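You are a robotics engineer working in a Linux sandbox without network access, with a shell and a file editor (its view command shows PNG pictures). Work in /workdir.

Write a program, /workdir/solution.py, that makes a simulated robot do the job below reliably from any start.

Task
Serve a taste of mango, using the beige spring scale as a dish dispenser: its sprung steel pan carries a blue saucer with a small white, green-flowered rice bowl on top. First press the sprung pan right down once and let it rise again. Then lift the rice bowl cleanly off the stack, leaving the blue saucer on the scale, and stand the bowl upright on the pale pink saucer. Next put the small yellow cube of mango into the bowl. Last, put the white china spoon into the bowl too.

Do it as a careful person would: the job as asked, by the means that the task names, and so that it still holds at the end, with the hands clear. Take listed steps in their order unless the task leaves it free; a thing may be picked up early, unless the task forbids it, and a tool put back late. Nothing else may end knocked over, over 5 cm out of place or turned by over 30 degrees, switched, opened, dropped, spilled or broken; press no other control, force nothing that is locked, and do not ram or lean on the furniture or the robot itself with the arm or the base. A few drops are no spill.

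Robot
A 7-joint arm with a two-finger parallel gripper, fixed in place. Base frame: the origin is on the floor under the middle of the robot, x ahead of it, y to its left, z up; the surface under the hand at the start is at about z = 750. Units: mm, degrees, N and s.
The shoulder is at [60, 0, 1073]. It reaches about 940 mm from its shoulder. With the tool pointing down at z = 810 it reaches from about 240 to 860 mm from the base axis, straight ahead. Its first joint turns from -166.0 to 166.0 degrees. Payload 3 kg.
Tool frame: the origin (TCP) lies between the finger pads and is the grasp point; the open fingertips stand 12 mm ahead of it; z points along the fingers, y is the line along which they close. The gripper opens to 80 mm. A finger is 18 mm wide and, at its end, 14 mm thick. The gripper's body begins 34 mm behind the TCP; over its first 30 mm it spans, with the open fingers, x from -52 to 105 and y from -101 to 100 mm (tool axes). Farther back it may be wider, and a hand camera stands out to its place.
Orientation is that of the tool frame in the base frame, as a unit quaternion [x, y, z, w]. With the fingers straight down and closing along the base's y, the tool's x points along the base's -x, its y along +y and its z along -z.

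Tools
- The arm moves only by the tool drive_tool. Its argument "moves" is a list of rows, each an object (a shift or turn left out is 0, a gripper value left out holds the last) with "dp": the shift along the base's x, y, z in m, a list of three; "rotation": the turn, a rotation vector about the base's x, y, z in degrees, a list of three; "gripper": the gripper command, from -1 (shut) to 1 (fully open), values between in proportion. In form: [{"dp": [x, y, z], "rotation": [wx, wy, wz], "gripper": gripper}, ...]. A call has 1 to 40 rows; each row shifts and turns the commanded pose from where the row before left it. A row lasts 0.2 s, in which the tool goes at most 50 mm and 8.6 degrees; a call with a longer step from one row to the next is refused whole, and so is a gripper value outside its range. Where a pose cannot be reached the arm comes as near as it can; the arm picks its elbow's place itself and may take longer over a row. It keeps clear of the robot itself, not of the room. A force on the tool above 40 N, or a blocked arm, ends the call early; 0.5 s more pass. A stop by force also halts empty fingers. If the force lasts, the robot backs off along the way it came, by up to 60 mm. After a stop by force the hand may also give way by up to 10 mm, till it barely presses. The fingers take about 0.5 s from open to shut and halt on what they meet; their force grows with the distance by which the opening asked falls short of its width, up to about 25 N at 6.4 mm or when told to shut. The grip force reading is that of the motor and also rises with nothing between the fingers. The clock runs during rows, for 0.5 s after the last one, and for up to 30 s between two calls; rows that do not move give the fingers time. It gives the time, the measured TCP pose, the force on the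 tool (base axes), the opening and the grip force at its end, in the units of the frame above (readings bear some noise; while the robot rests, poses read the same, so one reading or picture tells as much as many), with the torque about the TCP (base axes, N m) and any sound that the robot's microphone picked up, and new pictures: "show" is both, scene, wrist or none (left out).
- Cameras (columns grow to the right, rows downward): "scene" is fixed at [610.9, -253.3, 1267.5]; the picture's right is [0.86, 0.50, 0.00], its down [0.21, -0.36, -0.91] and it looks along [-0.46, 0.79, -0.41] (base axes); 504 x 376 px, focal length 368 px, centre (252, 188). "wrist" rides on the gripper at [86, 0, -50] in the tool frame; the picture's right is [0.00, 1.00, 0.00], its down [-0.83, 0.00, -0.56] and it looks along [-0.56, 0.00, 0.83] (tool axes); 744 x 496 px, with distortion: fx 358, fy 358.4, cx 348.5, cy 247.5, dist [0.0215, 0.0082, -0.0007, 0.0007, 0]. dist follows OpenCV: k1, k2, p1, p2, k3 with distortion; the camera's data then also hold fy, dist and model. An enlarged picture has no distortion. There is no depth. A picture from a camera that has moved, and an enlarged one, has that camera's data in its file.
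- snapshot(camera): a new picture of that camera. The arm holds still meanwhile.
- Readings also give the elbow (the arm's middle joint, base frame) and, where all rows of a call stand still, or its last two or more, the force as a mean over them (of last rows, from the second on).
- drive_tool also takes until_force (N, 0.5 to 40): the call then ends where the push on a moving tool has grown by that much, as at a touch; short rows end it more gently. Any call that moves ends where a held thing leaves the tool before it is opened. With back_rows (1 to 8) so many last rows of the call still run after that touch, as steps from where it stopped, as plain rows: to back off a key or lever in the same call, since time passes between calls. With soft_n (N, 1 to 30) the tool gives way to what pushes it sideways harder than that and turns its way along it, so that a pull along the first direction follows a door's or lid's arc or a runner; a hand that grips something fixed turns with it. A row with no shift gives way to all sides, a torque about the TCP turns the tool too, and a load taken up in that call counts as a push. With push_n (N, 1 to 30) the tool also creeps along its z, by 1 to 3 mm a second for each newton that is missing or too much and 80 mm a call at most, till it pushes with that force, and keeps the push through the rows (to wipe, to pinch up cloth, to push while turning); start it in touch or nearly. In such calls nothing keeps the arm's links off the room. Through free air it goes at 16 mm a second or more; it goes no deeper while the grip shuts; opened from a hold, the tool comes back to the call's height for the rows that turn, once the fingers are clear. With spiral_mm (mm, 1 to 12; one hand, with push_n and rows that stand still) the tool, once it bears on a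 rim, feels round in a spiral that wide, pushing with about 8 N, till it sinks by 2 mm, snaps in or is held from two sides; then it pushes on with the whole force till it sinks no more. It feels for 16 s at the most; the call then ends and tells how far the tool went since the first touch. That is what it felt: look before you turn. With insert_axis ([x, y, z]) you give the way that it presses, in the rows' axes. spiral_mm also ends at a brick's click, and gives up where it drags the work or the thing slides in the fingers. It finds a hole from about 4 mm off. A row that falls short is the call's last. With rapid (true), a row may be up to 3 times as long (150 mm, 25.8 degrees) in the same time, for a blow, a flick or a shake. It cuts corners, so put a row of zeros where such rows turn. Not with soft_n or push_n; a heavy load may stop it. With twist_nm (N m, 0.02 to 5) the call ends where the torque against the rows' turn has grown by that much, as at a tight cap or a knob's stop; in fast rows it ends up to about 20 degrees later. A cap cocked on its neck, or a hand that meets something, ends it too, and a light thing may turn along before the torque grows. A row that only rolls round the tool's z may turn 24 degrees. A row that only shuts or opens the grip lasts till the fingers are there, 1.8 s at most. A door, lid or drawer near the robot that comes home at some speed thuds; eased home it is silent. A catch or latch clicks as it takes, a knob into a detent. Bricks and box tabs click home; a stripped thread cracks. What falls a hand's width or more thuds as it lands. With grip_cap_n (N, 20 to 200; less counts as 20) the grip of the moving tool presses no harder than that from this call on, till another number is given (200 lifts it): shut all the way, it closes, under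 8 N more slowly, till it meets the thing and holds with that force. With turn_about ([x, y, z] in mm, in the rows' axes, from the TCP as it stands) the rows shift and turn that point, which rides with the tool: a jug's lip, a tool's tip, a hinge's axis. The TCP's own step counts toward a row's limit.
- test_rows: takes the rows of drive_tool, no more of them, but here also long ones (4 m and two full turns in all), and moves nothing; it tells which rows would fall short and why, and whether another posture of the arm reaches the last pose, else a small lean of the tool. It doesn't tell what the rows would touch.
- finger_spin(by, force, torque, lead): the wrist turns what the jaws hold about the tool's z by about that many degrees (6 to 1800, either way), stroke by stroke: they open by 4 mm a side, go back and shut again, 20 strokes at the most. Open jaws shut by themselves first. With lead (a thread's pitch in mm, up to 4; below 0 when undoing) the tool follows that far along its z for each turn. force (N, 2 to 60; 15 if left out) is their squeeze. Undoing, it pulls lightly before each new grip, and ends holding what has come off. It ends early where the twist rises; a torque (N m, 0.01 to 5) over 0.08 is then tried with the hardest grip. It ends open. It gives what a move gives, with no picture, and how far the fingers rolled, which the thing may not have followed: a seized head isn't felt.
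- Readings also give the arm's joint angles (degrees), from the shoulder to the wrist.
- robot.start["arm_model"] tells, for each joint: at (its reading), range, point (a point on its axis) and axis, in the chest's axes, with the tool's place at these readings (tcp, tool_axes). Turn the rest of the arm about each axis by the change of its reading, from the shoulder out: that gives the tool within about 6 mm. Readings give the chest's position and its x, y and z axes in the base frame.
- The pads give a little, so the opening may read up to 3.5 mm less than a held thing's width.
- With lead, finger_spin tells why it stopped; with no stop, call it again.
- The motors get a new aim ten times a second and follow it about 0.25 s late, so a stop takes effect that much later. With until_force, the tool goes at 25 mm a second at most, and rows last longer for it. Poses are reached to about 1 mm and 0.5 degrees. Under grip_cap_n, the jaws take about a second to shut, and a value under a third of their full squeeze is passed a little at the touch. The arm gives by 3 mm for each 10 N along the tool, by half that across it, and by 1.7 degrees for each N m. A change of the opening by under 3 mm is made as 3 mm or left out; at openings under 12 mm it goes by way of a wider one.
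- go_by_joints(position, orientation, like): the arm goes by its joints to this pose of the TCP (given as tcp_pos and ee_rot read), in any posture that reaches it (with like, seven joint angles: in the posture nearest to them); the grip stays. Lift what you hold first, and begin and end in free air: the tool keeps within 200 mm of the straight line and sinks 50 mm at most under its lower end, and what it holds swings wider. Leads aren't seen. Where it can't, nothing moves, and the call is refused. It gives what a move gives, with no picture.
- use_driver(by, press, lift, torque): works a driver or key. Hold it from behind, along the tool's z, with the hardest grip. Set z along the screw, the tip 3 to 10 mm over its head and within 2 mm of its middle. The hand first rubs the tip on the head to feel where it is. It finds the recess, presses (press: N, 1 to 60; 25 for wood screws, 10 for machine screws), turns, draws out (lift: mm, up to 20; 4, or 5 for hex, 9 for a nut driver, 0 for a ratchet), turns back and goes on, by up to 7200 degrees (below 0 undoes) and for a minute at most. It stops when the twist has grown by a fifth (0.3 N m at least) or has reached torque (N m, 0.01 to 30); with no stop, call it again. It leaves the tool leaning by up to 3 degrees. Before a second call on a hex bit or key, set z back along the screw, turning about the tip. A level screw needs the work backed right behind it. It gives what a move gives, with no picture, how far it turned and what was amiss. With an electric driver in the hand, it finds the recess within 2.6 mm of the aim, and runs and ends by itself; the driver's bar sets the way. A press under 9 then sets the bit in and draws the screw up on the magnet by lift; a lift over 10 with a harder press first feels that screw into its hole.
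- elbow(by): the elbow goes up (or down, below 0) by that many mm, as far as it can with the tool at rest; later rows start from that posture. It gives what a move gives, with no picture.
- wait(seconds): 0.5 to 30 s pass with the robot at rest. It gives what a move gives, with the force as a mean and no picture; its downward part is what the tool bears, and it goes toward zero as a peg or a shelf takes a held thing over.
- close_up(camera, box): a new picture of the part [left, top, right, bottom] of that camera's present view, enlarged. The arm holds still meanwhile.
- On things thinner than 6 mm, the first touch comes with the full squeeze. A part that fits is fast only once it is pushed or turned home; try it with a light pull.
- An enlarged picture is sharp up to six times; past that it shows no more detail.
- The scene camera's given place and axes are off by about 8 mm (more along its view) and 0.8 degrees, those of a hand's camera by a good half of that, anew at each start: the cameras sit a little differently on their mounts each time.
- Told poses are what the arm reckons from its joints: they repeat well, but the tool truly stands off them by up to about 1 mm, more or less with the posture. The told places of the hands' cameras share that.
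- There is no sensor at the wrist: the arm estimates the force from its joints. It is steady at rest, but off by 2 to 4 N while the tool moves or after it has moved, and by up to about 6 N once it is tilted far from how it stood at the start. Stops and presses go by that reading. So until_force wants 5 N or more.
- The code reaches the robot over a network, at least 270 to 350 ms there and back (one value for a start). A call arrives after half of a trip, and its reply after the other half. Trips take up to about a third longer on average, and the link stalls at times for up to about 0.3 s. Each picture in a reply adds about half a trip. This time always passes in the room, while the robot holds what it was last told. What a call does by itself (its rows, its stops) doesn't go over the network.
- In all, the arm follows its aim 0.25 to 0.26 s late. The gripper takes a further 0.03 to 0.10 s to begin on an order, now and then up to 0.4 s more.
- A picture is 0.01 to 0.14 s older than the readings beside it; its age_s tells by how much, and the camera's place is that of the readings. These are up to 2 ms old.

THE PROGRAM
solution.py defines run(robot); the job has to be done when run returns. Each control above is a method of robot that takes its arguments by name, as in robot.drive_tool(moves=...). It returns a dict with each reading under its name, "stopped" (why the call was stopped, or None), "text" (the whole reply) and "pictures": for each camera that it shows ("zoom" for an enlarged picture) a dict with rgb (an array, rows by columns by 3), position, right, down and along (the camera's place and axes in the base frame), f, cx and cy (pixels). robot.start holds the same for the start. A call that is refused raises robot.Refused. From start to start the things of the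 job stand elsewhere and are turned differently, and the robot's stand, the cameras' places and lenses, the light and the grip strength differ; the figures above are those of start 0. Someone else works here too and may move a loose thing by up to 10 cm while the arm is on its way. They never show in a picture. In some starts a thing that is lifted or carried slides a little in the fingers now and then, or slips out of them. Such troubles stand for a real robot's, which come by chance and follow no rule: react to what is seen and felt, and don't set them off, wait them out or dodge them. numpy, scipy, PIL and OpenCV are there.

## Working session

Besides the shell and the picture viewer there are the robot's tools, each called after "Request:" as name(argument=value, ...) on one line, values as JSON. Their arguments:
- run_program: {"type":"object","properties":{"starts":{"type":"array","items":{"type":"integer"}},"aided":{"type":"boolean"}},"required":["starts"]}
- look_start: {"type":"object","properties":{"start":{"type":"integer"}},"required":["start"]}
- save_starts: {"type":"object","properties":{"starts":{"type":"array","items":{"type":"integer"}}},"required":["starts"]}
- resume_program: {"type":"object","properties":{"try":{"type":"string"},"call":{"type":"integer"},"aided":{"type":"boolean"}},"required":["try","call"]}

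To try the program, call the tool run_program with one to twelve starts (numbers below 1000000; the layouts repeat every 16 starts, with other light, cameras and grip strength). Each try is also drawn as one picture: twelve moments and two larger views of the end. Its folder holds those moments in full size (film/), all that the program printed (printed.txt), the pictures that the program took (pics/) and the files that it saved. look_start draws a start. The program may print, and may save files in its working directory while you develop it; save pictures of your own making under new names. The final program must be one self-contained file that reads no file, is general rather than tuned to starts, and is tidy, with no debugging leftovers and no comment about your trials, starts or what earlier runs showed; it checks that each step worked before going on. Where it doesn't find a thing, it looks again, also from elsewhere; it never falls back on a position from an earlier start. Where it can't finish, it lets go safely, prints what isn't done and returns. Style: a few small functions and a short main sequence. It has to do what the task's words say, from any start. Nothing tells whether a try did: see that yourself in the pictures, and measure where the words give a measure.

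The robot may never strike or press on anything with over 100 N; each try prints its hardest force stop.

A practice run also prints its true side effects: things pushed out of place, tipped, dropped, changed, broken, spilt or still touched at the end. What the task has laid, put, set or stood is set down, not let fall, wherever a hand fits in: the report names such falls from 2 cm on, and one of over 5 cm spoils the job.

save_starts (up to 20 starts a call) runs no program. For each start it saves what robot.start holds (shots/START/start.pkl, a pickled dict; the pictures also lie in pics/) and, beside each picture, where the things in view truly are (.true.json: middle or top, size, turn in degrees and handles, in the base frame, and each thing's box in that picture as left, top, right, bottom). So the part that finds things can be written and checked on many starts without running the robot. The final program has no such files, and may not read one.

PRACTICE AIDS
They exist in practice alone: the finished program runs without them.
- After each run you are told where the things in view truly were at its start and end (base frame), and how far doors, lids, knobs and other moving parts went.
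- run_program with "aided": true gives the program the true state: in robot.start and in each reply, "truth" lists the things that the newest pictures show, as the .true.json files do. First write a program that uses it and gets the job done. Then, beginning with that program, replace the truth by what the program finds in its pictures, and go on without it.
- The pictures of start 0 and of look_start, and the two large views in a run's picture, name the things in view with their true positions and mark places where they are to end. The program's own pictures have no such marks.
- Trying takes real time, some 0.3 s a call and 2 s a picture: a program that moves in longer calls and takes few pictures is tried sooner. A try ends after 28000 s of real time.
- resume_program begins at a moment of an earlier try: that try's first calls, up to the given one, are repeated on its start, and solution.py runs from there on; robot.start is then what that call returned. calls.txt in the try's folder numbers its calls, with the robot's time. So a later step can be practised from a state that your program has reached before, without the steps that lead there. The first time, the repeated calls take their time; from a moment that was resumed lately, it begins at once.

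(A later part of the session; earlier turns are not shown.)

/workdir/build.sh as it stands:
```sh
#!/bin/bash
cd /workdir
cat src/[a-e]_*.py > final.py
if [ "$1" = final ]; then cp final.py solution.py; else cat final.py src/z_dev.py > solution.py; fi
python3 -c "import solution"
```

```bash
cd /workdir && ./build.sh final && wc -l solution.py && cat solution.py
```

```text
931 solution.py
"""Serve a taste of mango: press the scale's pan, stand the rice bowl on the pink
saucer, then put the mango and the china spoon into it.

Lengths are in mm and angles in degrees. A pose is [x, y, z, yaw, pitch, roll]. A
thing's pose is that of its foot; the hand's is that of the TCP, with the fingers
down and the wrist camera facing along the yaw when pitch and roll are zero.
"""
from collections import namedtuple
from itertools import combinations, product

import cv2
import numpy as np
from scipy import ndimage
from scipy.optimize import least_squares
from scipy.spatial import cKDTree
from scipy.spatial.transform import Rotation

TABLE = 750.0
SHOULDER = np.array([60.0, 0.0, 1073.0])
UP = np.array([0.0, 0.0, 1.0])
FINGERS_DOWN = Rotation.from_quat([0, 1, 0, 0])
UPPER_ARM, FOREARM = 327.0, 393.0
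WRIST_MIDDLE, WRIST_SPAN = 55.0, 140.0

SCALE_HALF_WIDTH, SCALE_HEIGHT = 70.0, 170.0
PAN_RADIUS, PAN_HEIGHT, PAN_TRAVEL = 105.0, 212.0, 20.0
BOWL_RADIUS, BOWL_HEIGHT, BOWL_FLOOR = 54.0, 56.0, 4.0
ON_SCALE, ON_SAUCER = TABLE + 201.0, TABLE + 4.0


class Unfinished(Exception):
    """A step of the job could not be done."""


# ---------------------------------------------------------------- geometry

def unit(angle):
    angle = np.radians(angle)
    return np.stack([np.cos(angle), np.sin(angle), np.zeros_like(angle)], -1)


def bearing(vector):
    return np.degrees(np.arctan2(vector[..., 1], vector[..., 0]))


def apart(a, b):
    """Horizontal distance."""
    return np.hypot(a[..., 0] - b[..., 0], a[..., 1] - b[..., 1])


def wrap(angle):
    return (angle + 180) % 360 - 180


def pose_at(point, yaw=0.0, pitch=0.0, roll=0.0):
    return np.array([*point[:3], yaw, pitch, roll], float)


def turn_of(poses):
    return Rotation.from_euler("ZYX", poses[..., 3:], degrees=True)


def to_base(poses, points):
    """Points given in a pose's own axes, for one pose or many, in the base frame."""
    return points @ np.swapaxes(turn_of(poses).as_matrix(), -1, -2) + poses[..., None, :3]


def matrix(poses):
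    result = np.zeros(poses.shape[:-1] + (4, 4))
    result[..., :3, :3], result[..., :3, 3], result[..., 3, 3] = turn_of(poses).as_matrix(), poses[..., :3], 1
    return result


def hand_pose(matrices):
    """Poses from matrices, with each yaw counted within the wrist's span of turn."""
    angles = Rotation.from_matrix(matrices[..., :3, :3]).as_euler("ZYX", degrees=True)
    middle = bearing(matrices[..., :3, 3] - SHOULDER) + WRIST_MIDDLE
    angles[..., 0] = middle + wrap(angles[..., 0] - middle)
    return np.concatenate([matrices[..., :3, 3], angles], -1)


def oval(half_length, half_width, height, count):
    return unit(np.arange(count) * 360 / count) * [half_length, half_width, 0] + height * UP


def grid(centre, reach, step):
    """A square grid of points, level with its centre."""
    ticks = np.arange(-reach, reach + step / 2, step)
    x, y = np.meshgrid(ticks, ticks, indexing="ij")
    return np.stack([x, y, np.zeros_like(x)], -1) + centre[:3]


# ---------------------------------------------------------------- pictures

def ramp(value, zero, one):
    return np.clip((value - zero) / (one - zero), 0, 1)


class View:
    """A picture without distortion, with its camera and its colour maps."""

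    def __init__(self, picture, mount=np.zeros(6)):
        self.picture, self.f = picture, picture["f"]
        self.middle = np.array([picture["cx"], picture["cy"]])
        rgb = picture["rgb"]
        if "dist" in picture:
            lens, ideal = (np.array([[self.f, 0, picture["cx"]], [0, fy, picture["cy"]], [0, 0, 1]])
                           for fy in (picture["fy"], self.f))
            size = rgb.shape[1::-1]
            maps = cv2.initUndistortRectifyMap(lens, np.array(picture["dist"]), None, ideal, size, cv2.CV_32FC1)
            rgb = cv2.remap(rgb, *maps, cv2.INTER_LINEAR, borderMode=cv2.BORDER_REPLICATE)
        self.rgb, self.edge_maps = rgb.astype(np.float32), {}
        self.remount(mount)
        hue, saturation, value = cv2.split(cv2.cvtColor(cv2.GaussianBlur(self.rgb, (0, 0), 0.7), cv2.COLOR_RGB2HSV))
        self.hue, self.light = hue, np.percentile(value, 70)
        beige_or_blue = (abs(hue - 35) < 20) | (abs(hue - 203) < 35)
        vivid = ramp(saturation - 0.17 * beige_or_blue, 0.33, 0.43).astype(np.float32)
        self.colours = {
            "pale": ramp(saturation, 0.42, 0.27),
            "white": ramp(saturation, 0.42, 0.27) * ramp(value / self.light, 0.45, 0.75),
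            "yellow": ramp(abs(hue - 40), 13, 7) * ramp(saturation, 0.45, 0.65),
            "blue": ramp(abs(hue - 203), 35, 20) * ramp(saturation, 0.12, 0.25),
            "cloth": vivid * ramp(value / self.light, 0.1, 0.25),
        }

    def remount(self, mount):
        """Correct the camera's told place by a shift and a turn in its own axes."""
        axes = np.array([self.picture[key] for key in ("right", "down", "along")])
        self.position = self.picture["position"] + mount[:3] @ axes
        self.axes = Rotation.from_rotvec(mount[3:], degrees=True).as_matrix() @ axes

    def pixels(self, points):
        local = (points - self.position) @ self.axes.T
        return self.middle + self.f * local[..., :2] / np.maximum(local[..., 2:], 1)

    def on_table(self, pixels):
        rays = np.c_[(pixels - self.middle) / self.f, np.ones(len(pixels))] @ self.axes
        return self.position + rays * (TABLE - self.position[2]) / rays[:, 2:]

    def sees(self, points):
        pixels = self.pixels(points)
        return ((pixels > 0) & (pixels < np.array(self.rgb.shape[1::-1]) - 1)).all(-1)

    def read(self, image, points):
        """The image's values at a two-dimensional array of points."""
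        return cv2.remap(image, self.pixels(points).astype(np.float32), None, cv2.INTER_LINEAR)

    def edges(self, blur):
        """Edge strength against the local contrast, as a vector at twice the edge's angle."""
        if blur not in self.edge_maps:
            smooth = cv2.GaussianBlur(self.rgb / self.light, (0, 0), blur)
            down, across = np.gradient(smooth * blur, axis=(0, 1))
            xx, yy, xy = (across ** 2).sum(2), (down ** 2).sum(2), (across * down).sum(2)
            contrast = (xx + yy) / 2 + cv2.GaussianBlur(xx + yy, (0, 0), 2.5 * blur) + 0.02 ** 2
            self.edge_maps[blur] = np.dstack([yy - xx, -2 * xy]) / contrast[..., None]
        return self.edge_maps[blur]


def calibrate(views, area):
    """The wrist camera's mounting error, from making the views agree on the cloth."""
    pairs = []
    for a, b in combinations(views, 2):
        first, second = (view.read(view.rgb[..., 1], area).astype(np.uint8) for view in (a, b))
        cloth = [cv2.blur(view.read(view.colours["cloth"], area), (15, 15)) > 0.6 for view in (a, b)]
        start = cv2.goodFeaturesToTrack(first, 400, 0.02, 8, mask=(cloth[0] & cloth[1]).astype(np.uint8))
        if start is None:
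            continue
        end, good, _ = cv2.calcOpticalFlowPyrLK(first, second, start, None, winSize=(25, 25), maxLevel=2)
        step = area[1, 1, 0] - area[0, 0, 0]
        spots = [area[0, 0] + step * np.pad(p[good[:, 0] > 0, 0, ::-1], ((0, 0), (0, 1))) for p in (start, end)]
        pairs.append((a, b, a.pixels(spots[0]), b.pixels(spots[1])))

    def misfit(mount):
        for view in views:
            view.remount(mount)
        gaps = [(a.on_table(p) - b.on_table(q))[:, :2].ravel() for a, b, p, q in pairs]
        return np.concatenate(gaps + [mount / [8, 8, 8, 0.8, 0.8, 0.8]])

    mount = np.zeros(6)
    for tolerance in (3, 0.6):
        mount = least_squares(misfit, mount, loss="cauchy", f_scale=tolerance).x
    misfit(mount)
    return mount


# ---------------------------------------------------------------- finding things

# outline, tangents: its edges; sides: how far they drop on the camera's side;
# core, body: points that show its colour; yaws: the turns to try; least: the lowest match;
# share: how much of it has to be in the picture for a full match.
Shape = namedtuple("Shape", "outline tangents sides colour core body yaws least share", defaults=[1.0])


def shape(lines, colour, core, body=None, yaws=(0,), sides=0.0, least=0.3):
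    outline = np.vstack(lines)
    tangents = np.vstack([np.gradient(line, axis=0) for line in lines])
    tangents /= np.linalg.norm(tangents, axis=1, keepdims=True)
    return Shape(outline, tangents, sides, colour, core, core if body is None else body, np.array(yaws), least)


def cube_shape(length, width, height):
    corners = np.array([[1, 1, 0], [-1, 1, 0], [-1, -1, 0], [1, -1, 0]]) * [length / 2 - 0.4, width / 2 - 0.4, 0]
    top = (height - 2) * UP
    lines = [np.linspace(a, b, 14)[1:-1] + top for a, b in zip(corners, np.roll(corners, -1, 0))]
    body = np.vstack([oval(9, 9, height, 8), corners * 0.7 + top, top])
    return shape(lines, "yellow", oval(7, 7, height, 6), body, range(0, 180, 10), sides=height - 4, least=0.33)


def spoon_shape():
    """The origin lies under the middle of the head, and the handle runs along -x."""
    handle = np.linspace([-40, 0, 11.5], [-96, 0, 4], 12)
    lines = [oval(26.5, 20.7, 11, 32), handle + [0, 3.8, 0], handle - [0, 3.8, 0]]
    body = np.vstack([oval(19, 14, 9, 10), handle])
    return shape(lines, "white", oval(12, 12, 9, 6), body, range(0, 360, 4), least=0.66)


STACK = shape([oval(PAN_RADIUS, PAN_RADIUS, PAN_HEIGHT, 48), oval(75, 75, 217, 48)],
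              "blue", oval(67, 67, 215, 24), least=0.17)
BOWL = shape([oval(53.7, 53.7, 55.3, 96)], "white", oval(44, 44, BOWL_HEIGHT, 16), least=0.42)
SAUCER = shape([oval(69.6, 69.6, 21, 72)], "white", oval(62, 62, 20, 24), least=0.42)
HALF_SAUCER = shape([np.roll(SAUCER.outline, 16, 0)[:33]], "pale", np.roll(SAUCER.core, 5, 0)[:11])
MANGO = cube_shape(32, 28, 24)
SPOON = spoon_shape()

# The ways in which each thing may stand, as (shape, height of its foot).
STANCES = {
    "stack": [(STACK, TABLE)],
    "saucer": [(SAUCER, TABLE)],
    "bowl": [(BOWL, ON_SCALE), (BOWL, ON_SAUCER), (BOWL, TABLE)],
    "mango": [(MANGO, TABLE), (cube_shape(32, 24, 28), TABLE), (cube_shape(28, 24, 32), TABLE)],
    "spoon": [(SPOON, TABLE)],
}


def match(view, thing, poses, detail):
    """How well the thing shows at each pose, by its edges at this detail and by its colour."""
    points = to_base(poses, thing.outline)
    tangents = to_base(poses, thing.outline + thing.tangents) - points
    facing = (np.cross(tangents, UP) * (view.position - points)).sum(-1) > 0
    points = points - thing.sides * facing[..., None] * UP
    u, v = np.moveaxis(view.pixels(points + tangents) - view.pixels(points), -1, 0)
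    size = view.f / np.median(np.linalg.norm(poses[:, :3] - view.position, axis=1))
    edges = view.read(view.edges(max(1, round(detail * size))), points)
    along = (edges[..., 0] * (u * u - v * v) + edges[..., 1] * 2 * u * v) / (u * u + v * v + 1e-9)
    body = to_base(poses, thing.body)
    scores = along.mean(1) / np.maximum(view.sees(points).mean(1), thing.share)
    scores *= view.read(view.colours[thing.colour], body).mean(1) / np.maximum(view.sees(body).mean(1), thing.share)
    if thing.colour == "yellow":  # printed fruit is shaded, the mango is of one hue
        scores /= 1 + (view.read(view.hue, body).std(1) / 3) ** 2
    return scores


def match_many(view, thing, poses, detail):
    return np.concatenate([[]] + [match(view, thing, poses[i:i + 4000], detail) for i in range(0, len(poses), 4000)])


def refine(view, thing, pose, spread):
    """The best pose near this one, and its match; spread tells how free each part of it is."""
    random = np.random.default_rng(0)
    for narrowing in 0.78 ** np.arange(14):
        poses = np.vstack([pose, pose + random.normal(size=(120, 6)) * spread * narrowing])
        scores = match(view, thing, poses, 1.5 if narrowing > 0.4 else 0.5)
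        pose = poses[scores.argmax()]
    return pose, scores.max()


def search(view, thing, centre, reach):
    """Places for the thing, level with the centre and within reach of it, as (pose, match)."""
    spots = grid(centre, reach, 3)
    tint = view.read(view.colours[thing.colour], spots + thing.core.mean(0) * UP)
    around = cv2.blur(tint, (25, 25))
    merit = np.mean([view.read(view.colours[thing.colour], spots + point) for point in thing.core], 0)
    merit = np.where(merit > 0.25, merit - around / 2, 0).ravel()
    best = np.argsort(-merit)[:40000 // len(thing.yaws)]
    spots = spots.reshape(-1, 3)[best[merit[best] > 0]]
    poses = np.zeros((len(spots), len(thing.yaws), 6))
    poses[..., :3], poses[..., 3] = spots[:, None], thing.yaws
    poses = poses.reshape(-1, 6)
    scores = match_many(view, thing, poses, 1.5)
    found = []
    while len(found) < 4 and len(scores) and scores.max() > thing.least / 3:
        pose = poses[scores.argmax()]
        found.append(refine(view, thing, pose, [2, 2, 0, 3 * (len(thing.yaws) > 1), 0, 0]))
        scores[apart(poses, pose) < 20] = 0
    return sorted(found, key=lambda item: -item[1])


def find(views, name, centre, reach, doubted=(), lenience=1.0, share=1.0):
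    """The thing's best matching pose in these views, no higher than the centre, or None. Doubted places count for less."""
    found = []
    for view, (thing, level) in product(views, [stance for stance in STANCES[name] if stance[1] < centre[2] + 10]):
        thing = thing._replace(least=thing.least * lenience, share=share)
        found += [(pose, score - sum(apart(pose, place) < 12 for place in doubted) / 4)
                  for pose, score in search(view, thing, pose_at([*centre[:2], level]), reach) if score > thing.least]
    return max(found, key=lambda item: item[1])[0] if found else None


def find_near(view, name, expected):
    """The same in a close view, which may cut the thing off; a spoon's head alone would not tell its turn."""
    return find([view], name, expected, 130, lenience=0.85, share=0.8 if name == "spoon" else 0.5)


def slid_hold(view, hand, name, hold):
    """The hand's frame in that of the held thing, corrected if the picture shows that it has slid."""
    if np.linalg.inv(hold)[0, 3] > 20:  # the fingers hide it from the camera
        return hold
    slides = np.array([[x, 0, -drop, 0, swing, 0]
                       for x, drop, swing in product(range(-7, 8), range(24), range(-60, 61, 3))], float)
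    poses = hand_pose(matrix(hand) @ matrix(slides) @ np.linalg.inv(hold))
    thing = STANCES[name][0][0]._replace(colour="pale", share=0.3)
    scores = match_many(view, thing, poses, 1.0) - abs(slides) @ [0.01, 0, 0.003, 0, 0.004, 0]
    shift = np.linalg.norm(poses[scores.argmax(), :3] - poses[abs(slides).sum(1).argmin(), :3])
    return np.linalg.inv(matrix(poses[scores.argmax()])) @ matrix(hand) if scores.max() > 0.3 and shift > 11 else hold


# ---------------------------------------------------------------- keeping clear

def columns(spots, heights):
    """Points that fill upright columns standing on the table."""
    return np.vstack([spots[heights >= level] * [1, 1, 0] + (TABLE + level) * UP for level in range(4, 200, 8)])
< truncated lines 323-584 >
        stack = find([view], "stack", *everywhere)
        if stack is not None:
            return stack, view
    raise Unfinished("the scale was not found")


def survey(arm):
    """Calibrate the wrist camera and map the scale, the things of the job and all else."""
    come_to_front(arm)
    stack, view = find_scale(arm)
    views = [view]
    for pose in viewpoints(stack):
        arm.follow([pose], 40)
        views.append(arm.look())
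    arm.raise_elbow()
    middle, reach = work_area(stack)
    arm.mount = calibrate(views, grid(middle, reach, 1.5))
    stack = find(views, "stack", stack, 130)
    if stack is None:
        raise Unfinished("the scale was not found again")
    found = {name: find(views, name, middle, reach) for name in ("saucer", "mango", "spoon")}
    found.update(stack=stack, bowl=pose_at([*stack[:2], ON_SCALE]))
    arm.places = {name: pose for name, pose in found.items() if pose is not None}
    radii = {"stack": 125, "saucer": 85, "spoon": 36}
    known = [(pose, radii[name]) for name, pose in arm.places.items() if name in radii]
    arm.bulk["stack"] = scale_points(views, stack)
    arm.clutter = clutter_points(views, grid(middle, reach, 2), known)


def looks_around(arm, name):
    """Places seen for a thing: from close by first if the hand is loaded, then from all viewpoints, twice."""
    stack = arm.places["stack"]
    middle, reach = work_area(stack)
    if len(arm.load) and name in arm.places:
        start = pose_at([*arm.pose[:2], TABLE + 320], *arm.pose[3:])
        for pose in (start + pose_at(ahead * unit(start[3])) for ahead in (-100, 0, 100)):
            if arm.fits(pose) and arm.travel(pose):
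                yield find_near(arm.look(), name, arm.places[name])
    for offset in ([0, 0, 0, 0, 0, 0], [-30, -30, 50, 20, -8, 0]):
        views = []
        for pose in viewpoints(stack):
            arm.travel(pose + offset)
            views.append(arm.look())
        arm.raise_elbow()
        yield find(views, name, [*middle[:2], TABLE if len(arm.load) else ON_SCALE], reach, arm.doubted)


def locate(arm, name):
    for place in looks_around(arm, name):
        if place is not None:
            arm.places[name] = place
            return
    raise Unfinished(f"the {name} was not found")


def doubt(arm, name):
    """Look for the thing anew, trusting its last place less."""
    arm.doubted.append(arm.places[name])
    locate(arm, name)


def line_up(arm, name, plan):
    """Hover by a thing until a fresh picture confirms the plan for it: (hover, goal), or None on losing the load."""
    view, hidden_at = None, None
    if name not in arm.places:
        locate(arm, name)
    for near in range(6, 66, 6):
        way = plan(arm.places[name], view)
        if way is None:
            view = None
            doubt(arm, name)
            continue
        offset = way[0] - arm.pose
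        if view and np.linalg.norm(offset[:3]) < near and abs(offset[3:]).sum() < near:
            return way
        arrived = not arm.has_lost_load() and arm.travel(way[0])
        if arm.has_lost_load():
            return None
        view = arm.look() if arrived else None
        seen = view and find_near(view, name, arm.places[name])
        if seen is not None:
            arm.places[name] = seen
        elif view and (hidden_at is None or apart(hidden_at, arm.places[name]) > 5):
            view, hidden_at = None, arm.places[name]
            doubt(arm, name)
    raise Unfinished(f"the hand found no clear way to the {name}")


# ---------------------------------------------------------------- pressing the pan

def over_rim(stack, view):
    """The flat ends of the shut fingers 9 mm over the pan's near edge, clear of its inner slope: (hover, goal)."""
    heading = bearing(stack)
    goal = pose_at(stack[:3] - PAN_RADIUS * unit(heading) + (PAN_HEIGHT + 25) * UP, heading, -20)
    return goal + pose_at(HOVER * UP), goal


def push_to_stop(arm):
    """Push down from just over the pan until it gives no more; True if that took its whole travel."""
    rest, slack = arm.pose[2] - 9, arm.reading["ft_force"][2]
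    arm.shift(-30, 3)
    depth, force, giving = 0, 0, True
    while giving and depth < PAN_TRAVEL + 8 and force < 32 and arm.shift(-3, 1):
        before, depth, force = depth, rest - arm.pose[2], arm.reading["ft_force"][2] - slack
        giving = depth < PAN_TRAVEL - 3 or depth - before > 0.8
    arm.shift(45, 4)
    return force > 8 and abs(depth - PAN_TRAVEL) < 5


def press_pan(arm):
    """Press the pan right down, and see that it stands at its old height again."""
    arm.grip(0)
    for _ in range(3):
        hover, goal = line_up(arm, "stack", over_rim)
        pressed = arm.follow([goal], 10, until_force=8) and push_to_stop(arm)
        arm.follow([hover])
        if pressed:
            line_up(arm, "stack", over_rim)
            arm.places["bowl"] = pose_at([*arm.places["stack"][:2], ON_SCALE])
            return
    raise Unfinished("the pan did not go right down")


# ---------------------------------------------------------------- how each thing is taken, put and checked

def bowl_grasps():
    """One finger in and one out of the rim, leaning with the wall: (hand in the thing's axes, cost)."""
    return [(pose_at(46.7 * unit(yaw - 90 * side) + 41 * UP, yaw, 0, 15 * side), 0)
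            for yaw, side in product(range(0, 360, 12), (1, -1))]


def mango_grasps():
    """Across the narrower way if there is room, leaning or a little askew if there is not."""
    return [(pose_at(shift * unit(face + skew) + 22 * UP, face + skew, pitch),
             abs(skew) / 3 + abs(pitch) / 6 + abs(shift) / 2 + face % 180 / 25)
            for face, skew, pitch, shift in product((0, 90, 180, 270), (0, -12, 12, -24, 24),
                                                    (0, -10, -18, -25, 10, 20, 30, 45), (0, -6, 6))]


def spoon_grasps():
    """On the handle near the head, the fingertips just off the table, best with half the lean it will have in the bowl."""
    return [(pose_at([-along, 0, 13 + abs(pitch) / 9 + abs(roll) / 3], yaw, pitch, roll),
             abs(pitch + 10 * np.cos(np.radians(yaw))) / 6 + abs(roll) + (along - 43) / 2)
            for along, yaw, pitch, roll in product((43, 53), (0, 180), range(-20, 41, 10), (0, -10, 10, -20, 20))]


def bowl_goals(saucer, hold, width):
    """Upright in the middle of the saucer: (poses of the hand, costs)."""
    feet = np.array([pose_at([*saucer[:2], ON_SAUCER], yaw) for yaw in range(0, 360, 12)])
    return hand_pose(matrix(feet) @ hold), 0


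def mango_goals(bowl, hold, width):
    """As deep in the bowl as leaves the fingers room to open, and with them straight down."""
    ahead = np.linalg.solve(hold, [0, 0, 12, 1])[0]
    hands = [pose_at(bowl[:3] - ahead * unit(yaw) + (width + 6) * UP, yaw) for yaw in range(0, 360, 12)]
    return hand_pose(matrix(np.array(hands))), 0


def spoon_goals(bowl, hold, width):
    """The head down over the mango and the handle over the rim."""
    options = product(range(0, 360, 12), ((20, 30), (10, 41)))
    heads = np.array([pose_at(bowl[:3] + 11 * unit(yaw) + height * UP, yaw, pitch) for yaw, (pitch, height) in options])
    return hand_pose(matrix(heads) @ hold), (20 - heads[:, 4]) / 2


def bowl_served(view, bowl, released):
    """The near half of the saucer's edge, which the bowl does not hide, shows evenly round it."""
    under = pose_at([*bowl[:2], TABLE], bearing(view.position - bowl[:3]))
    saucer, score = refine(view, HALF_SAUCER._replace(share=0.6), under, [4, 4, 0, 0, 0, 0])
    return score > 0.3 and apart(saucer, under) < 10


def mango_served(view, bowl, released):
    """Yellow shows over the bowl's floor."""
    inside = bowl[:3] + (BOWL_FLOOR + 20) * UP + np.array([oval(r, r, 0, 12) for r in (5, 12, 19)])
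    return view.read(view.colours["yellow"], inside).mean() > 0.25


def spoon_served(view, bowl, released):
    """The spoon shows with its head in the bowl."""
    spoon, score = refine(view, SPOON._replace(colour="pale"), released, [5, 5, 3, 6, 3, 5])
    return score > 0.25 and apart(spoon, bowl) < 35


# opening: of the fingers on their way in; leaning: they come in along their own axis; soft: it takes a light grip;
# rise: its height over its goal while the target is looked at; sink: how far past the goal it feels for support;
# early: how far short of the goal it may find it; slack: how far the fingers open to let go.
Item = namedtuple("Item", "name target grasps goals served opening leaning soft rise sink early slack")
SERVE_BOWL = Item("bowl", "saucer", bowl_grasps, bowl_goals, bowl_served, 34, False, False, 46, 8, 5, 22)
SERVE_MANGO = Item("mango", "bowl", mango_grasps, mango_goals, mango_served, 48, True, True, 64, 0, 5, 5)
SERVE_SPOON = Item("spoon", "bowl", spoon_grasps, spoon_goals, spoon_served, 22, True, False, 44, 3, 11, 12)


# ---------------------------------------------------------------- picking and placing

def squeeze_lightly(arm):
    """Narrow the grip, in fine steps with a run-up each, until the mango first presses back; any more would dent it."""
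    for opening in np.arange(32.6, 22, -0.15):
        arm.grip(opening + 5, opening)
        if arm.reading["gripper_force"] > 0.75:
            return


def take_hold(arm, item, goal):
    """Go in, grip and try the grip with a small lift; gives the hand's frame in the item's, or None."""
    if not arm.follow([goal], 5, until_force=7) and np.linalg.norm(arm.pose[:3] - goal[:3]) > 4:
        arm.blocked.append(goal)
        return None
    if item.soft:
        squeeze_lightly(arm)
    else:
        arm.grip(0)
    if not arm.holds():
        arm.doubted.append(arm.places.pop(item.name))
        return None
    hold = np.linalg.inv(matrix(arm.places[item.name])) @ matrix(arm.pose)
    arm.shift(8)
    return hold if arm.holds(0.55) else None


def pick(arm, item):
    """Grasp and lift the item, shunning grasps that were blocked; gives the hand's frame in the item's, or None."""
    grasps, costs = map(np.array, zip(*item.grasps()))

    def plan(place, view):
        goals = hand_pose(matrix(place) @ matrix(grasps))
        back = turn_of(goals).apply(UP) if item.leaning else UP[None]
        shunned = sum(30 * (abs(goals - pose).sum(1) < 30) for pose in arm.blocked)
        return arm.choose(goals, goals + np.pad(HOVER * back, ((0, 0), (0, 3))), costs + shunned, item.opening, item.name)

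    arm.grip(item.opening)
    hover, goal = line_up(arm, item.name, plan)
    arm.follow([hover])
    hold = take_hold(arm, item, goal)
    if hold is not None:
        arm.follow([hover], 8)
    if hold is None or not arm.holds():
        arm.grip(item.opening)
        arm.follow([hover], 10)
        return None
    bulk = to_base(hand_pose(np.linalg.inv(hold)), BULK[item.name][::5])
    arm.load, arm.taken_at = np.pad(bulk, ((0, 0), (0, 1))), (hover, goal)
    del arm.places[item.name]
    return hold


def let_go(arm, slack):
    """Open the fingers and lift them; where they jam, they open a little higher up."""
    width = arm.reading["finger_gap"]
    for _ in range(3):
        arm.grip(width + slack)
        if arm.reading["finger_gap"] > width + slack - 1:
            break
        arm.grip(width)
        arm.shift(4)
    arm.load = NO_LOAD
    arm.shift(HOVER)


def put(arm, item, hold):
    """Carry the item to its target and set it down by touch; gives its pose where it left the fingers."""
    seen_hold = hold

    def plan(target, view):
        nonlocal seen_hold
        if view and not item.soft:
            seen_hold = slid_hold(view, arm.pose, item.name, hold)
        width = arm.reading["finger_gap"]
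        goals, costs = item.goals(target, seen_hold, width)
        return arm.choose(goals, goals + pose_at(item.rise * UP), costs, width, item.target if item.soft else None)

    for allowance in (0, 10, 20):
        lined_up = line_up(arm, item.target, plan)
        if lined_up:
            hover, goal = lined_up
            if arm.follow([hover]) and arm.follow([goal + pose_at(14 * UP)], 5, until_force=6):
                arm.follow([goal - pose_at(item.sink * UP)], 2, until_force=5)
        if not lined_up or arm.has_lost_load() or arm.pose[2] - goal[2] < item.early + allowance:
            released = hand_pose(matrix(arm.pose) @ np.linalg.inv(seen_hold))
            let_go(arm, item.slack)
            return released
        arm.follow([hover], 10)
    raise Unfinished(f"the {item.name} could not be set down")


def is_served(arm, item, released):
    """Look down on the bowl, from two sides if need be, and tell whether the item has ended up right."""
    spot, yaws = arm.places[item.target], np.arange(0, 360, 12)
    for _ in range(2):
        poses = hand_pose(matrix(np.array([pose_at([*spot[:2], TABLE + 150] + 22 * unit(yaw), yaw, 5) for yaw in yaws])))
        way = arm.choose(poses, poses, 0, arm.reading["finger_gap"])
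        if way:
            arm.travel(way[0])
        view = arm.look()
        bowl = find_near(view, "bowl", spot)
        if bowl is not None:
            arm.places["bowl"] = bowl
            if item.served(view, bowl, released):
                return True
        yaws = yaws[abs(wrap(yaws - arm.pose[3])) > 50]
    return False


def serve(arm, item):
    """Take the item to its target; one that goes astray is looked for and taken again."""
    for _ in range(15):
        hold = pick(arm, item)
        if hold is not None and is_served(arm, item, put(arm, item, hold)):
            return
    raise Unfinished(f"the {item.name} kept going astray")


def serve_bowl(arm):
    """Serve the bowl, and see that the blue saucer has stayed on the scale."""
    serve(arm, SERVE_BOWL)
    arm.travel(viewpoints(arm.places["stack"])[1])
    if find([arm.look()], "stack", arm.places["stack"], 30) is None:
        locate(arm, "stack")


def withdraw(arm):
    """Put back whatever is still held, and take the hand clear."""
    if len(arm.load) and arm.holds():
        hover, goal = arm.taken_at
        arm.travel(hover)
        arm.follow([goal], 2, until_force=6)
        let_go(arm, 15)
    if "stack" in arm.places:
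        arm.travel(viewpoints(arm.places["stack"])[1])


def run(robot):
    arm = Arm(robot)
    steps = [
        ("look over the table", survey),
        ("press the pan down and let it rise", press_pan),
        ("stand the bowl on the pink saucer, leaving the blue one", serve_bowl),
        ("put the mango into the bowl", lambda arm: serve(arm, SERVE_MANGO)),
        ("put the spoon into the bowl", lambda arm: serve(arm, SERVE_SPOON)),
    ]
    try:
        while steps:
            steps[0][1](arm)
            steps.pop(0)
        print("Done: the bowl stands on the pink saucer with the mango and the spoon in it.")
    except (Unfinished, robot.Refused) as trouble:
        print(f"Stopped, as {trouble}. Not done: {'; '.join(name for name, _ in steps)}.")
    withdraw(arm)
```

Request:
run_program(starts=[400000,410001,420003,430007,440009,450010,460011,470013,480015,490002,500012,510005])

```text
start 400000: the program ran to its end; ended at 310 s after 161 calls; force stops 0; side effects: none; picture: runs/063_start400000/film.png
truly, at the start (base frame, mm): spring scale pan middle [354.0, 636.0, 951.0], slid to 2.2 (shut 0.0, open 22.0); green-flowered rice bowl middle [354.0, 636.0, 979.0], turned -135.0 degrees; melamine saucer middle [379.0, 283.0, 761.0], turned 93.0 degrees; mango piece middle [199.0, 541.0, 762.0], turned -156.0 degrees; china spoon middle [11.0, 733.0, 757.0], turned -138.0 degrees; melamine saucer middle [354.0, 636.0, 958.0], turned -135.0 degrees
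truly, at the end (base frame, mm): spring scale pan middle [354.0, 637.0, 952.0], slid to 0.6 (shut 0.0, open 22.0); green-flowered rice bowl middle [379.0, 283.0, 782.0], turned -136.0 degrees; melamine saucer middle [379.0, 283.0, 761.0], turned 93.0 degrees; mango piece middle [380.0, 282.0, 770.0], turned -155.0 degrees; china spoon middle [388.0, 296.0, 802.0], turned -133.0 degrees; melamine saucer middle [354.0, 636.0, 960.0], turned -135.0 degrees; spring scale middle [354.0, 637.0, 833.0], turned -135.0 degrees
truly, parts that move: spring scale pan slides from 0 (shut) to 22 (open) mm: 2.2 at the start, 0.6 to 22 on the way, 0.6 at the end; spring scale needle turns from 0 (shut) to 360 (open) degrees: 35.2 at the start, 35.2 to 35.2 on the way, 35.2 at the end; salad spinner crank turns from 0 (shut) to 360 (open) degrees: 0 at the start, 0 to 0 on the way, 0 at the end
Done: the bowl stands on the pink saucer with the mango and the spoon in it.

start 410001: the program ran to its end; ended at 224 s after 115 calls; force stops 0; side effects: none; picture: runs/063_start410001/film.png
truly, at the start (base frame, mm): spring scale pan middle [424.0, 636.0, 951.0], slid to 2.2 (shut 0.0, open 22.0); green-flowered rice bowl middle [424.0, 636.0, 979.0], turned -135.0 degrees; melamine saucer middle [505.0, 317.0, 761.0], turned 32.0 degrees; mango piece middle [308.0, 485.0, 762.0], turned 139.0 degrees; china spoon middle [189.0, 739.0, 757.0], turned -28.0 degrees; melamine saucer middle [424.0, 636.0, 958.0], turned -135.0 degrees
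truly, at the end (base frame, mm): spring scale pan middle [424.0, 636.0, 952.0], slid to 0.6 (shut 0.0, open 22.0); green-flowered rice bowl middle [505.0, 319.0, 782.0], turned -131.0 degrees; melamine saucer middle [506.0, 318.0, 761.0], turned 32.0 degrees; mango piece middle [502.0, 320.0, 770.0], turned 138.0 degrees; china spoon middle [490.0, 326.0, 802.0], turned -25.0 degrees; melamine saucer middle [424.0, 638.0, 960.0], turned -135.0 degrees
truly, parts that move: spring scale pan slides from 0 (shut) to 22 (open) mm: 2.2 at the start, 0.6 to 22 on the way, 0.6 at the end; spring scale needle turns from 0 (shut) to 360 (open) degrees: 35.2 at the start, 9.9 to 356.4 on the way, 9.9 at the end; salad spinner crank turns from 0 (shut) to 360 (open) degrees: 0 at the start, 0 to 0 on the way, 0 at the end
Done: the bowl stands on the pink saucer with the mango and the spoon in it.

start 420003: the program ran to its end; ended at 263 s after 137 calls; force stops 0; side effects: none; picture: runs/063_start420003/film.png
truly, at the start (base frame, mm): spring scale pan middle [424.0, 636.0, 951.0], slid to 2.2 (shut 0.0, open 22.0); green-flowered rice bowl middle [424.0, 636.0, 979.0], turned -135.0 degrees; melamine saucer middle [436.0, 330.0, 761.0], turned -112.0 degrees; mango piece middle [244.0, 675.0, 762.0], turned 85.0 degrees; china spoon middle [193.0, 528.0, 757.0], turned -174.0 degrees; melamine saucer middle [424.0, 636.0, 958.0], turned -135.0 degrees
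truly, at the end (base frame, mm): spring scale pan middle [424.0, 637.0, 952.0], slid to 0.6 (shut 0.0, open 22.0); green-flowered rice bowl middle [436.0, 330.0, 782.0], turned -134.0 degrees; melamine saucer middle [436.0, 330.0, 761.0], turned -112.0 degrees; china spoon middle [451.0, 336.0, 802.0], turned -167.0 degrees; melamine saucer middle [424.0, 636.0, 960.0], turned -135.0 degrees
truly, parts that move: spring scale pan slides from 0 (shut) to 22 (open) mm: 2.2 at the start, 0.6 to 22 on the way, 0.6 at the end; spring scale needle turns from 0 (shut) to 360 (open) degrees: 35.2 at the start, 10 to 356.4 on the way, 10 at the end; salad spinner crank turns from 0 (shut) to 360 (open) degrees: 0 at the start, 0 to 0 on the way, 0 at the end
Done: the bowl stands on the pink saucer with the mango and the spoon in it.

start 430007: the program ran to its end; ended at 291 s after 142 calls; force stops 0; side effects: none; picture: runs/063_start430007/film.png
truly, at the start (base frame, mm): spring scale pan middle [389.0, 672.0, 951.0], slid to 2.2 (shut 0.0, open 22.0); green-flowered rice bowl middle [389.0, 672.0, 979.0], turned -135.0 degrees; melamine saucer middle [487.0, 298.0, 761.0], turned 89.0 degrees; mango piece middle [142.0, 713.0, 762.0], turned 6.0 degrees; china spoon middle [53.0, 675.0, 757.0], turned -76.0 degrees; melamine saucer middle [389.0, 672.0, 958.0], turned -135.0 degrees
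truly, at the end (base frame, mm): spring scale pan middle [389.0, 672.0, 952.0], slid to 0.6 (shut 0.0, open 22.0); green-flowered rice bowl middle [488.0, 300.0, 782.0], turned -133.0 degrees; melamine saucer middle [487.0, 298.0, 761.0], turned 89.0 degrees; mango piece middle [489.0, 304.0, 770.0], turned 0.0 degrees; china spoon middle [475.0, 316.0, 802.0], turned -74.0 degrees; melamine saucer middle [389.0, 672.0, 960.0], turned -135.0 degrees
truly, parts that move: spring scale pan slides from 0 (shut) to 22 (open) mm: 2.2 at the start, 0.6 to 22 on the way, 0.6 at the end; spring scale needle turns from 0 (shut) to 360 (open) degrees: 35.2 at the start, 35.2 to 35.2 on the way, 35.2 at the end; salad spinner crank turns from 0 (shut) to 360 (open) degrees: 0 at the start, 0 to 0 on the way, 0 at the end
Done: the bowl stands on the pink saucer with the mango and the spoon in it.

start 440009: the program ran to its end; ended at 321 s after 167 calls; force stops 0; side effects: none; picture: runs/063_start440009/film.png
truly, at the start (base frame, mm): spring scale pan middle [424.0, 636.0, 951.0], slid to 2.2 (shut 0.0, open 22.0); green-flowered rice bowl middle [424.0, 636.0, 979.0], turned -135.0 degrees; melamine saucer middle [458.0, 233.0, 761.0], turned 48.0 degrees; mango piece middle [241.0, 459.0, 762.0], turned 62.0 degrees; china spoon middle [234.0, 723.0, 757.0], turned 120.0 degrees; melamine saucer middle [424.0, 636.0, 958.0], turned -135.0 degrees
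truly, at the end (base frame, mm): spring scale pan middle [424.0, 637.0, 952.0], slid to 0.6 (shut 0.0, open 22.0); green-flowered rice bowl middle [456.0, 233.0, 782.0], turned -136.0 degrees; melamine saucer middle [458.0, 233.0, 761.0], turned 48.0 degrees; mango piece middle [460.0, 233.0, 770.0], turned 58.0 degrees; china spoon middle [461.0, 213.0, 802.0], turned 128.0 degrees; melamine saucer middle [424.0, 637.0, 960.0], turned -135.0 degrees
truly, parts that move: spring scale pan slides from 0 (shut) to 22 (open) mm: 2.2 at the start, 0.6 to 22 on the way, 0.6 at the end; spring scale needle turns from 0 (shut) to 360 (open) degrees: 35.2 at the start, 35.2 to 35.2 on the way, 35.2 at the end; salad spinner crank turns from 0 (shut) to 360 (open) degrees: 0 at the start, 0 to 0 on the way, 0 at the end
Done: the bowl stands on the pink saucer with the mango and the spoon in it.

start 450010: the program ran to its end; ended at 300 s after 152 calls; force stops 0; side effects: none; picture: runs/063_start450010/film.png
truly, at the start (base frame, mm): spring scale pan middle [389.0, 601.0, 951.0], slid to 2.2 (shut 0.0, open 22.0); green-flowered rice bowl middle [389.0, 601.0, 979.0], turned -135.0 degrees; melamine saucer middle [489.0, 190.0, 761.0], turned -167.0 degrees; mango piece middle [369.0, 366.0, 762.0], turned -28.0 degrees; china spoon middle [105.0, 542.0, 757.0], turned -36.0 degrees; melamine saucer middle [389.0, 601.0, 958.0], turned -135.0 degrees
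truly, at the end (base frame, mm): spring scale pan middle [389.0, 601.0, 952.0], slid to 0.6 (shut 0.0, open 22.0); green-flowered rice bowl middle [485.0, 189.0, 782.0], turned -125.0 degrees; melamine saucer middle [489.0, 190.0, 761.0], turned -167.0 degrees; mango piece middle [486.0, 186.0, 770.0], turned -25.0 degrees; china spoon middle [473.0, 203.0, 803.0], turned -34.0 degrees; melamine saucer middle [389.0, 601.0, 960.0], turned -135.0 degrees; spring scale middle [389.0, 601.0, 833.0], turned -135.0 degrees
truly, parts that move: spring scale pan slides from 0 (shut) to 22 (open) mm: 2.2 at the start, 0.6 to 22 on the way, 0.6 at the end; spring scale needle turns from 0 (shut) to 360 (open) degrees: 35.2 at the start, 35.2 to 35.2 on the way, 35.2 at the end; salad spinner crank turns from 0 (shut) to 360 (open) degrees: 0 at the start, 0 to 0 on the way, 0 at the end; salad spinner lid turns from 0 (shut) to 100 (open) degrees: -0 at the start, -0 to -0 on the way, -0 at the end
Done: the bowl stands on the pink saucer with the mango and the spoon in it.

start 460011: the program ran to its end; ended at 308 s after 159 calls; force stops 1, the hardest at 40 N; side effects: none; picture: runs/063_start460011/film.png
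truly, at the start (base frame, mm): spring scale pan middle [424.0, 566.0, 951.0], slid to 2.2 (shut 0.0, open 22.0); green-flowered rice bowl middle [424.0, 566.0, 979.0], turned -135.0 degrees; melamine saucer middle [554.0, 238.0, 761.0], turned -44.0 degrees; mango piece middle [121.0, 554.0, 762.0], turned 13.0 degrees; china spoon middle [215.0, 461.0, 757.0], turned 161.0 degrees; melamine saucer middle [424.0, 566.0, 958.0], turned -135.0 degrees
truly, at the end (base frame, mm): spring scale pan middle [424.0, 566.0, 952.0], slid to 0.6 (shut 0.0, open 22.0); green-flowered rice bowl middle [556.0, 239.0, 782.0], turned -133.0 degrees; melamine saucer middle [554.0, 238.0, 761.0], turned -44.0 degrees; mango piece middle [555.0, 242.0, 770.0], turned 13.0 degrees; china spoon middle [571.0, 233.0, 803.0], turned 158.0 degrees; melamine saucer middle [423.0, 566.0, 960.0], turned -136.0 degrees; spring scale middle [424.0, 566.0, 833.0], turned -136.0 degrees
truly, parts that move: spring scale pan slides from 0 (shut) to 22 (open) mm: 2.2 at the start, 0.6 to 19.5 on the way, 0.6 at the end; spring scale needle turns from 0 (shut) to 360 (open) degrees: 35.2 at the start, 35.2 to 35.2 on the way, 35.2 at the end; salad spinner crank turns from 0 (shut) to 360 (open) degrees: 0 at the start, 0 to 0 on the way, 0 at the end
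Done: the bowl stands on the pink saucer with the mango and the spoon in it.

start 470013: the program ran to its end; ended at 282 s after 141 calls; force stops 0; side effects: none; picture: runs/063_start470013/film.png
truly, at the start (base frame, mm): spring scale pan middle [389.0, 601.0, 951.0], slid to 2.2 (shut 0.0, open 22.0); green-flowered rice bowl middle [389.0, 601.0, 979.0], turned -135.0 degrees; melamine saucer middle [488.0, 202.0, 761.0], turned 156.0 degrees; mango piece middle [290.0, 337.0, 762.0], turned -138.0 degrees; china spoon middle [126.0, 701.0, 757.0], turned 142.0 degrees; melamine saucer middle [389.0, 601.0, 958.0], turned -135.0 degrees
truly, at the end (base frame, mm): spring scale pan middle [389.0, 601.0, 952.0], slid to 0.6 (shut 0.0, open 22.0); green-flowered rice bowl middle [488.0, 201.0, 782.0], turned -135.0 degrees; melamine saucer middle [488.0, 202.0, 761.0], turned 156.0 degrees; mango piece middle [489.0, 199.0, 770.0], turned -131.0 degrees; china spoon middle [505.0, 194.0, 802.0], turned 146.0 degrees; melamine saucer middle [389.0, 601.0, 960.0], turned -135.0 degrees; spring scale middle [389.0, 601.0, 833.0], turned -135.0 degrees
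truly, parts that move: spring scale pan slides from 0 (shut) to 22 (open) mm: 2.2 at the start, 0.6 to 22 on the way, 0.6 at the end; spring scale needle turns from 0 (shut) to 360 (open) degrees: 35.2 at the start, 35.2 to 35.2 on the way, 35.2 at the end; salad spinner crank turns from 0 (shut) to 360 (open) degrees: 0 at the start, 0 to 0 on the way, 0 at the end
Done: the bowl stands on the pink saucer with the mango and the spoon in it.

start 480015: the program ran to its end; ended at 235 s after 115 calls; force stops 0; side effects: none; picture: runs/063_start480015/film.png
truly, at the start (base frame, mm): spring scale pan middle [424.0, 566.0, 951.0], slid to 2.2 (shut 0.0, open 22.0); green-flowered rice bowl middle [424.0, 566.0, 979.0], turned -135.0 degrees; melamine saucer middle [607.0, 135.0, 761.0], turned 40.0 degrees; mango piece middle [348.0, 429.0, 762.0], turned -23.0 degrees; china spoon middle [182.0, 622.0, 757.0], turned 63.0 degrees; melamine saucer middle [424.0, 566.0, 958.0], turned -135.0 degrees
truly, at the end (base frame, mm): spring scale pan middle [424.0, 566.0, 952.0], slid to 0.6 (shut 0.0, open 22.0); green-flowered rice bowl middle [608.0, 136.0, 782.0], turned -132.0 degrees; melamine saucer middle [608.0, 135.0, 761.0], turned 39.0 degrees; mango piece middle [607.0, 132.0, 770.0], turned -31.0 degrees; china spoon middle [602.0, 120.0, 801.0], turned 54.0 degrees; melamine saucer middle [424.0, 566.0, 960.0], turned -135.0 degrees; spring scale needle middle [376.0, 608.0, 857.0], turned to 9.9 degrees (shut 0.0, open 360.0); spring scale middle [424.0, 566.0, 833.0], turned -135.0 degrees
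truly, parts that move: spring scale pan slides from 0 (shut) to 22 (open) mm: 2.2 at the start, 0.6 to 22 on the way, 0.6 at the end; spring scale needle turns from 0 (shut) to 360 (open) degrees: 35.2 at the start, 9.9 to 35.2 on the way, 9.9 at the end; salad spinner crank turns from 0 (shut) to 360 (open) degrees: 0 at the start, 0 to 0 on the way, 0 at the end
Done: the bowl stands on the pink saucer with the mango and the spoon in it.

start 490002: the program ran to its end; ended at 232 s after 123 calls; force stops 0; side effects: none; picture: runs/063_start490002/film.png
truly, at the start (base frame, mm): spring scale pan middle [318.0, 601.0, 951.0], slid to 2.2 (shut 0.0, open 22.0); green-flowered rice bowl middle [318.0, 601.0, 979.0], turned -135.0 degrees; melamine saucer middle [252.0, 309.0, 761.0], turned 69.0 degrees; mango piece middle [172.0, 651.0, 762.0], turned 54.0 degrees; china spoon middle [28.0, 529.0, 757.0], turned -9.0 degrees; melamine saucer middle [318.0, 601.0, 958.0], turned -135.0 degrees
truly, at the end (base frame, mm): spring scale pan middle [318.0, 601.0, 952.0], slid to 0.6 (shut 0.0, open 22.0); green-flowered rice bowl middle [253.0, 310.0, 782.0], turned -132.0 degrees; melamine saucer middle [252.0, 309.0, 761.0], turned 69.0 degrees; mango piece middle [246.0, 315.0, 773.0], turned 56.0 degrees; china spoon middle [236.0, 312.0, 801.0], turned -18.0 degrees; melamine saucer middle [318.0, 601.0, 960.0], turned -135.0 degrees; spring scale middle [318.0, 601.0, 833.0], turned -135.0 degrees
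truly, parts that move: spring scale pan slides from 0 (shut) to 22 (open) mm: 2.2 at the start, 0.6 to 22 on the way, 0.6 at the end; spring scale needle turns from 0 (shut) to 360 (open) degrees: 35.2 at the start, 35.2 to 35.2 on the way, 35.2 at the end; salad spinner crank turns from 0 (shut) to 360 (open) degrees: 0 at the start, 0 to 0 on the way, 0 at the end
Done: the bowl stands on the pink saucer with the mango and the spoon in it.

start 500012: the program ran to its end; ended at 346 s after 177 calls; force stops 0; side effects: none; picture: runs/063_start500012/film.png
truly, at the start (base frame, mm): spring scale pan middle [389.0, 601.0, 951.0], slid to 2.2 (shut 0.0, open 22.0); green-flowered rice bowl middle [389.0, 601.0, 979.0], turned -135.0 degrees; melamine saucer middle [478.0, 216.0, 761.0], turned -106.0 degrees; mango piece middle [301.0, 658.0, 762.0], turned 146.0 degrees; china spoon middle [179.0, 771.0, 757.0], turned -65.0 degrees; melamine saucer middle [389.0, 601.0, 958.0], turned -135.0 degrees
truly, at the end (base frame, mm): spring scale pan middle [389.0, 601.0, 952.0], slid to 0.6 (shut 0.0, open 22.0); green-flowered rice bowl middle [477.0, 215.0, 782.0], turned -128.0 degrees; melamine saucer middle [478.0, 216.0, 761.0], turned -106.0 degrees; mango piece middle [473.0, 217.0, 770.0], turned 168.0 degrees; china spoon middle [469.0, 231.0, 803.0], turned -73.0 degrees; melamine saucer middle [389.0, 601.0, 960.0], turned -135.0 degrees; spring scale middle [389.0, 601.0, 833.0], turned -135.0 degrees
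truly, parts that move: spring scale pan slides from 0 (shut) to 22 (open) mm: 2.2 at the start, 0.6 to 22 on the way, 0.6 at the end; spring scale needle turns from 0 (shut) to 360 (open) degrees: 35.2 at the start, 10 to 356.4 on the way, 10 at the end; salad spinner crank turns from 0 (shut) to 360 (open) degrees: 0 at the start, 0 to 0 on the way, 0 at the end
Done: the bowl stands on the pink saucer with the mango and the spoon in it.

start 510005: the program ran to its end; ended at 301 s after 142 calls; force stops 0; side effects: none; picture: runs/063_start510005/film.png
truly, at the start (base frame, mm): spring scale pan middle [460.0, 601.0, 951.0], slid to 2.2 (shut 0.0, open 22.0); green-flowered rice bowl middle [460.0, 601.0, 979.0], turned -135.0 degrees; melamine saucer middle [513.0, 325.0, 761.0], turned 140.0 degrees; mango piece middle [296.0, 705.0, 762.0], turned 37.0 degrees; china spoon middle [276.0, 617.0, 757.0], turned -26.0 degrees; melamine saucer middle [460.0, 601.0, 958.0], turned -135.0 degrees
truly, at the end (base frame, mm): spring scale pan middle [460.0, 601.0, 952.0], slid to 0.6 (shut 0.0, open 22.0); green-flowered rice bowl middle [511.0, 323.0, 782.0], turned -133.0 degrees; melamine saucer middle [513.0, 325.0, 761.0], turned 140.0 degrees; mango piece middle [508.0, 324.0, 770.0], turned 28.0 degrees; china spoon middle [496.0, 334.0, 803.0], turned -21.0 degrees; melamine saucer middle [460.0, 601.0, 960.0], turned -135.0 degrees; spring scale needle middle [412.0, 644.0, 857.0], turned to 10.0 degrees (shut 0.0, open 360.0)
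truly, parts that move: spring scale pan slides from 0 (shut) to 22 (open) mm: 2.2 at the start, 0.6 to 22 on the way, 0.6 at the end; spring scale needle turns from 0 (shut) to 360 (open) degrees: 35.2 at the start, 10 to 356.4 on the way, 10 at the end; salad spinner crank turns from 0 (shut) to 360 (open) degrees: 0 at the start, 0 to 0 on the way, 0 at the end
Done: the bowl stands on the pink saucer with the mango and the spoon in it.
```

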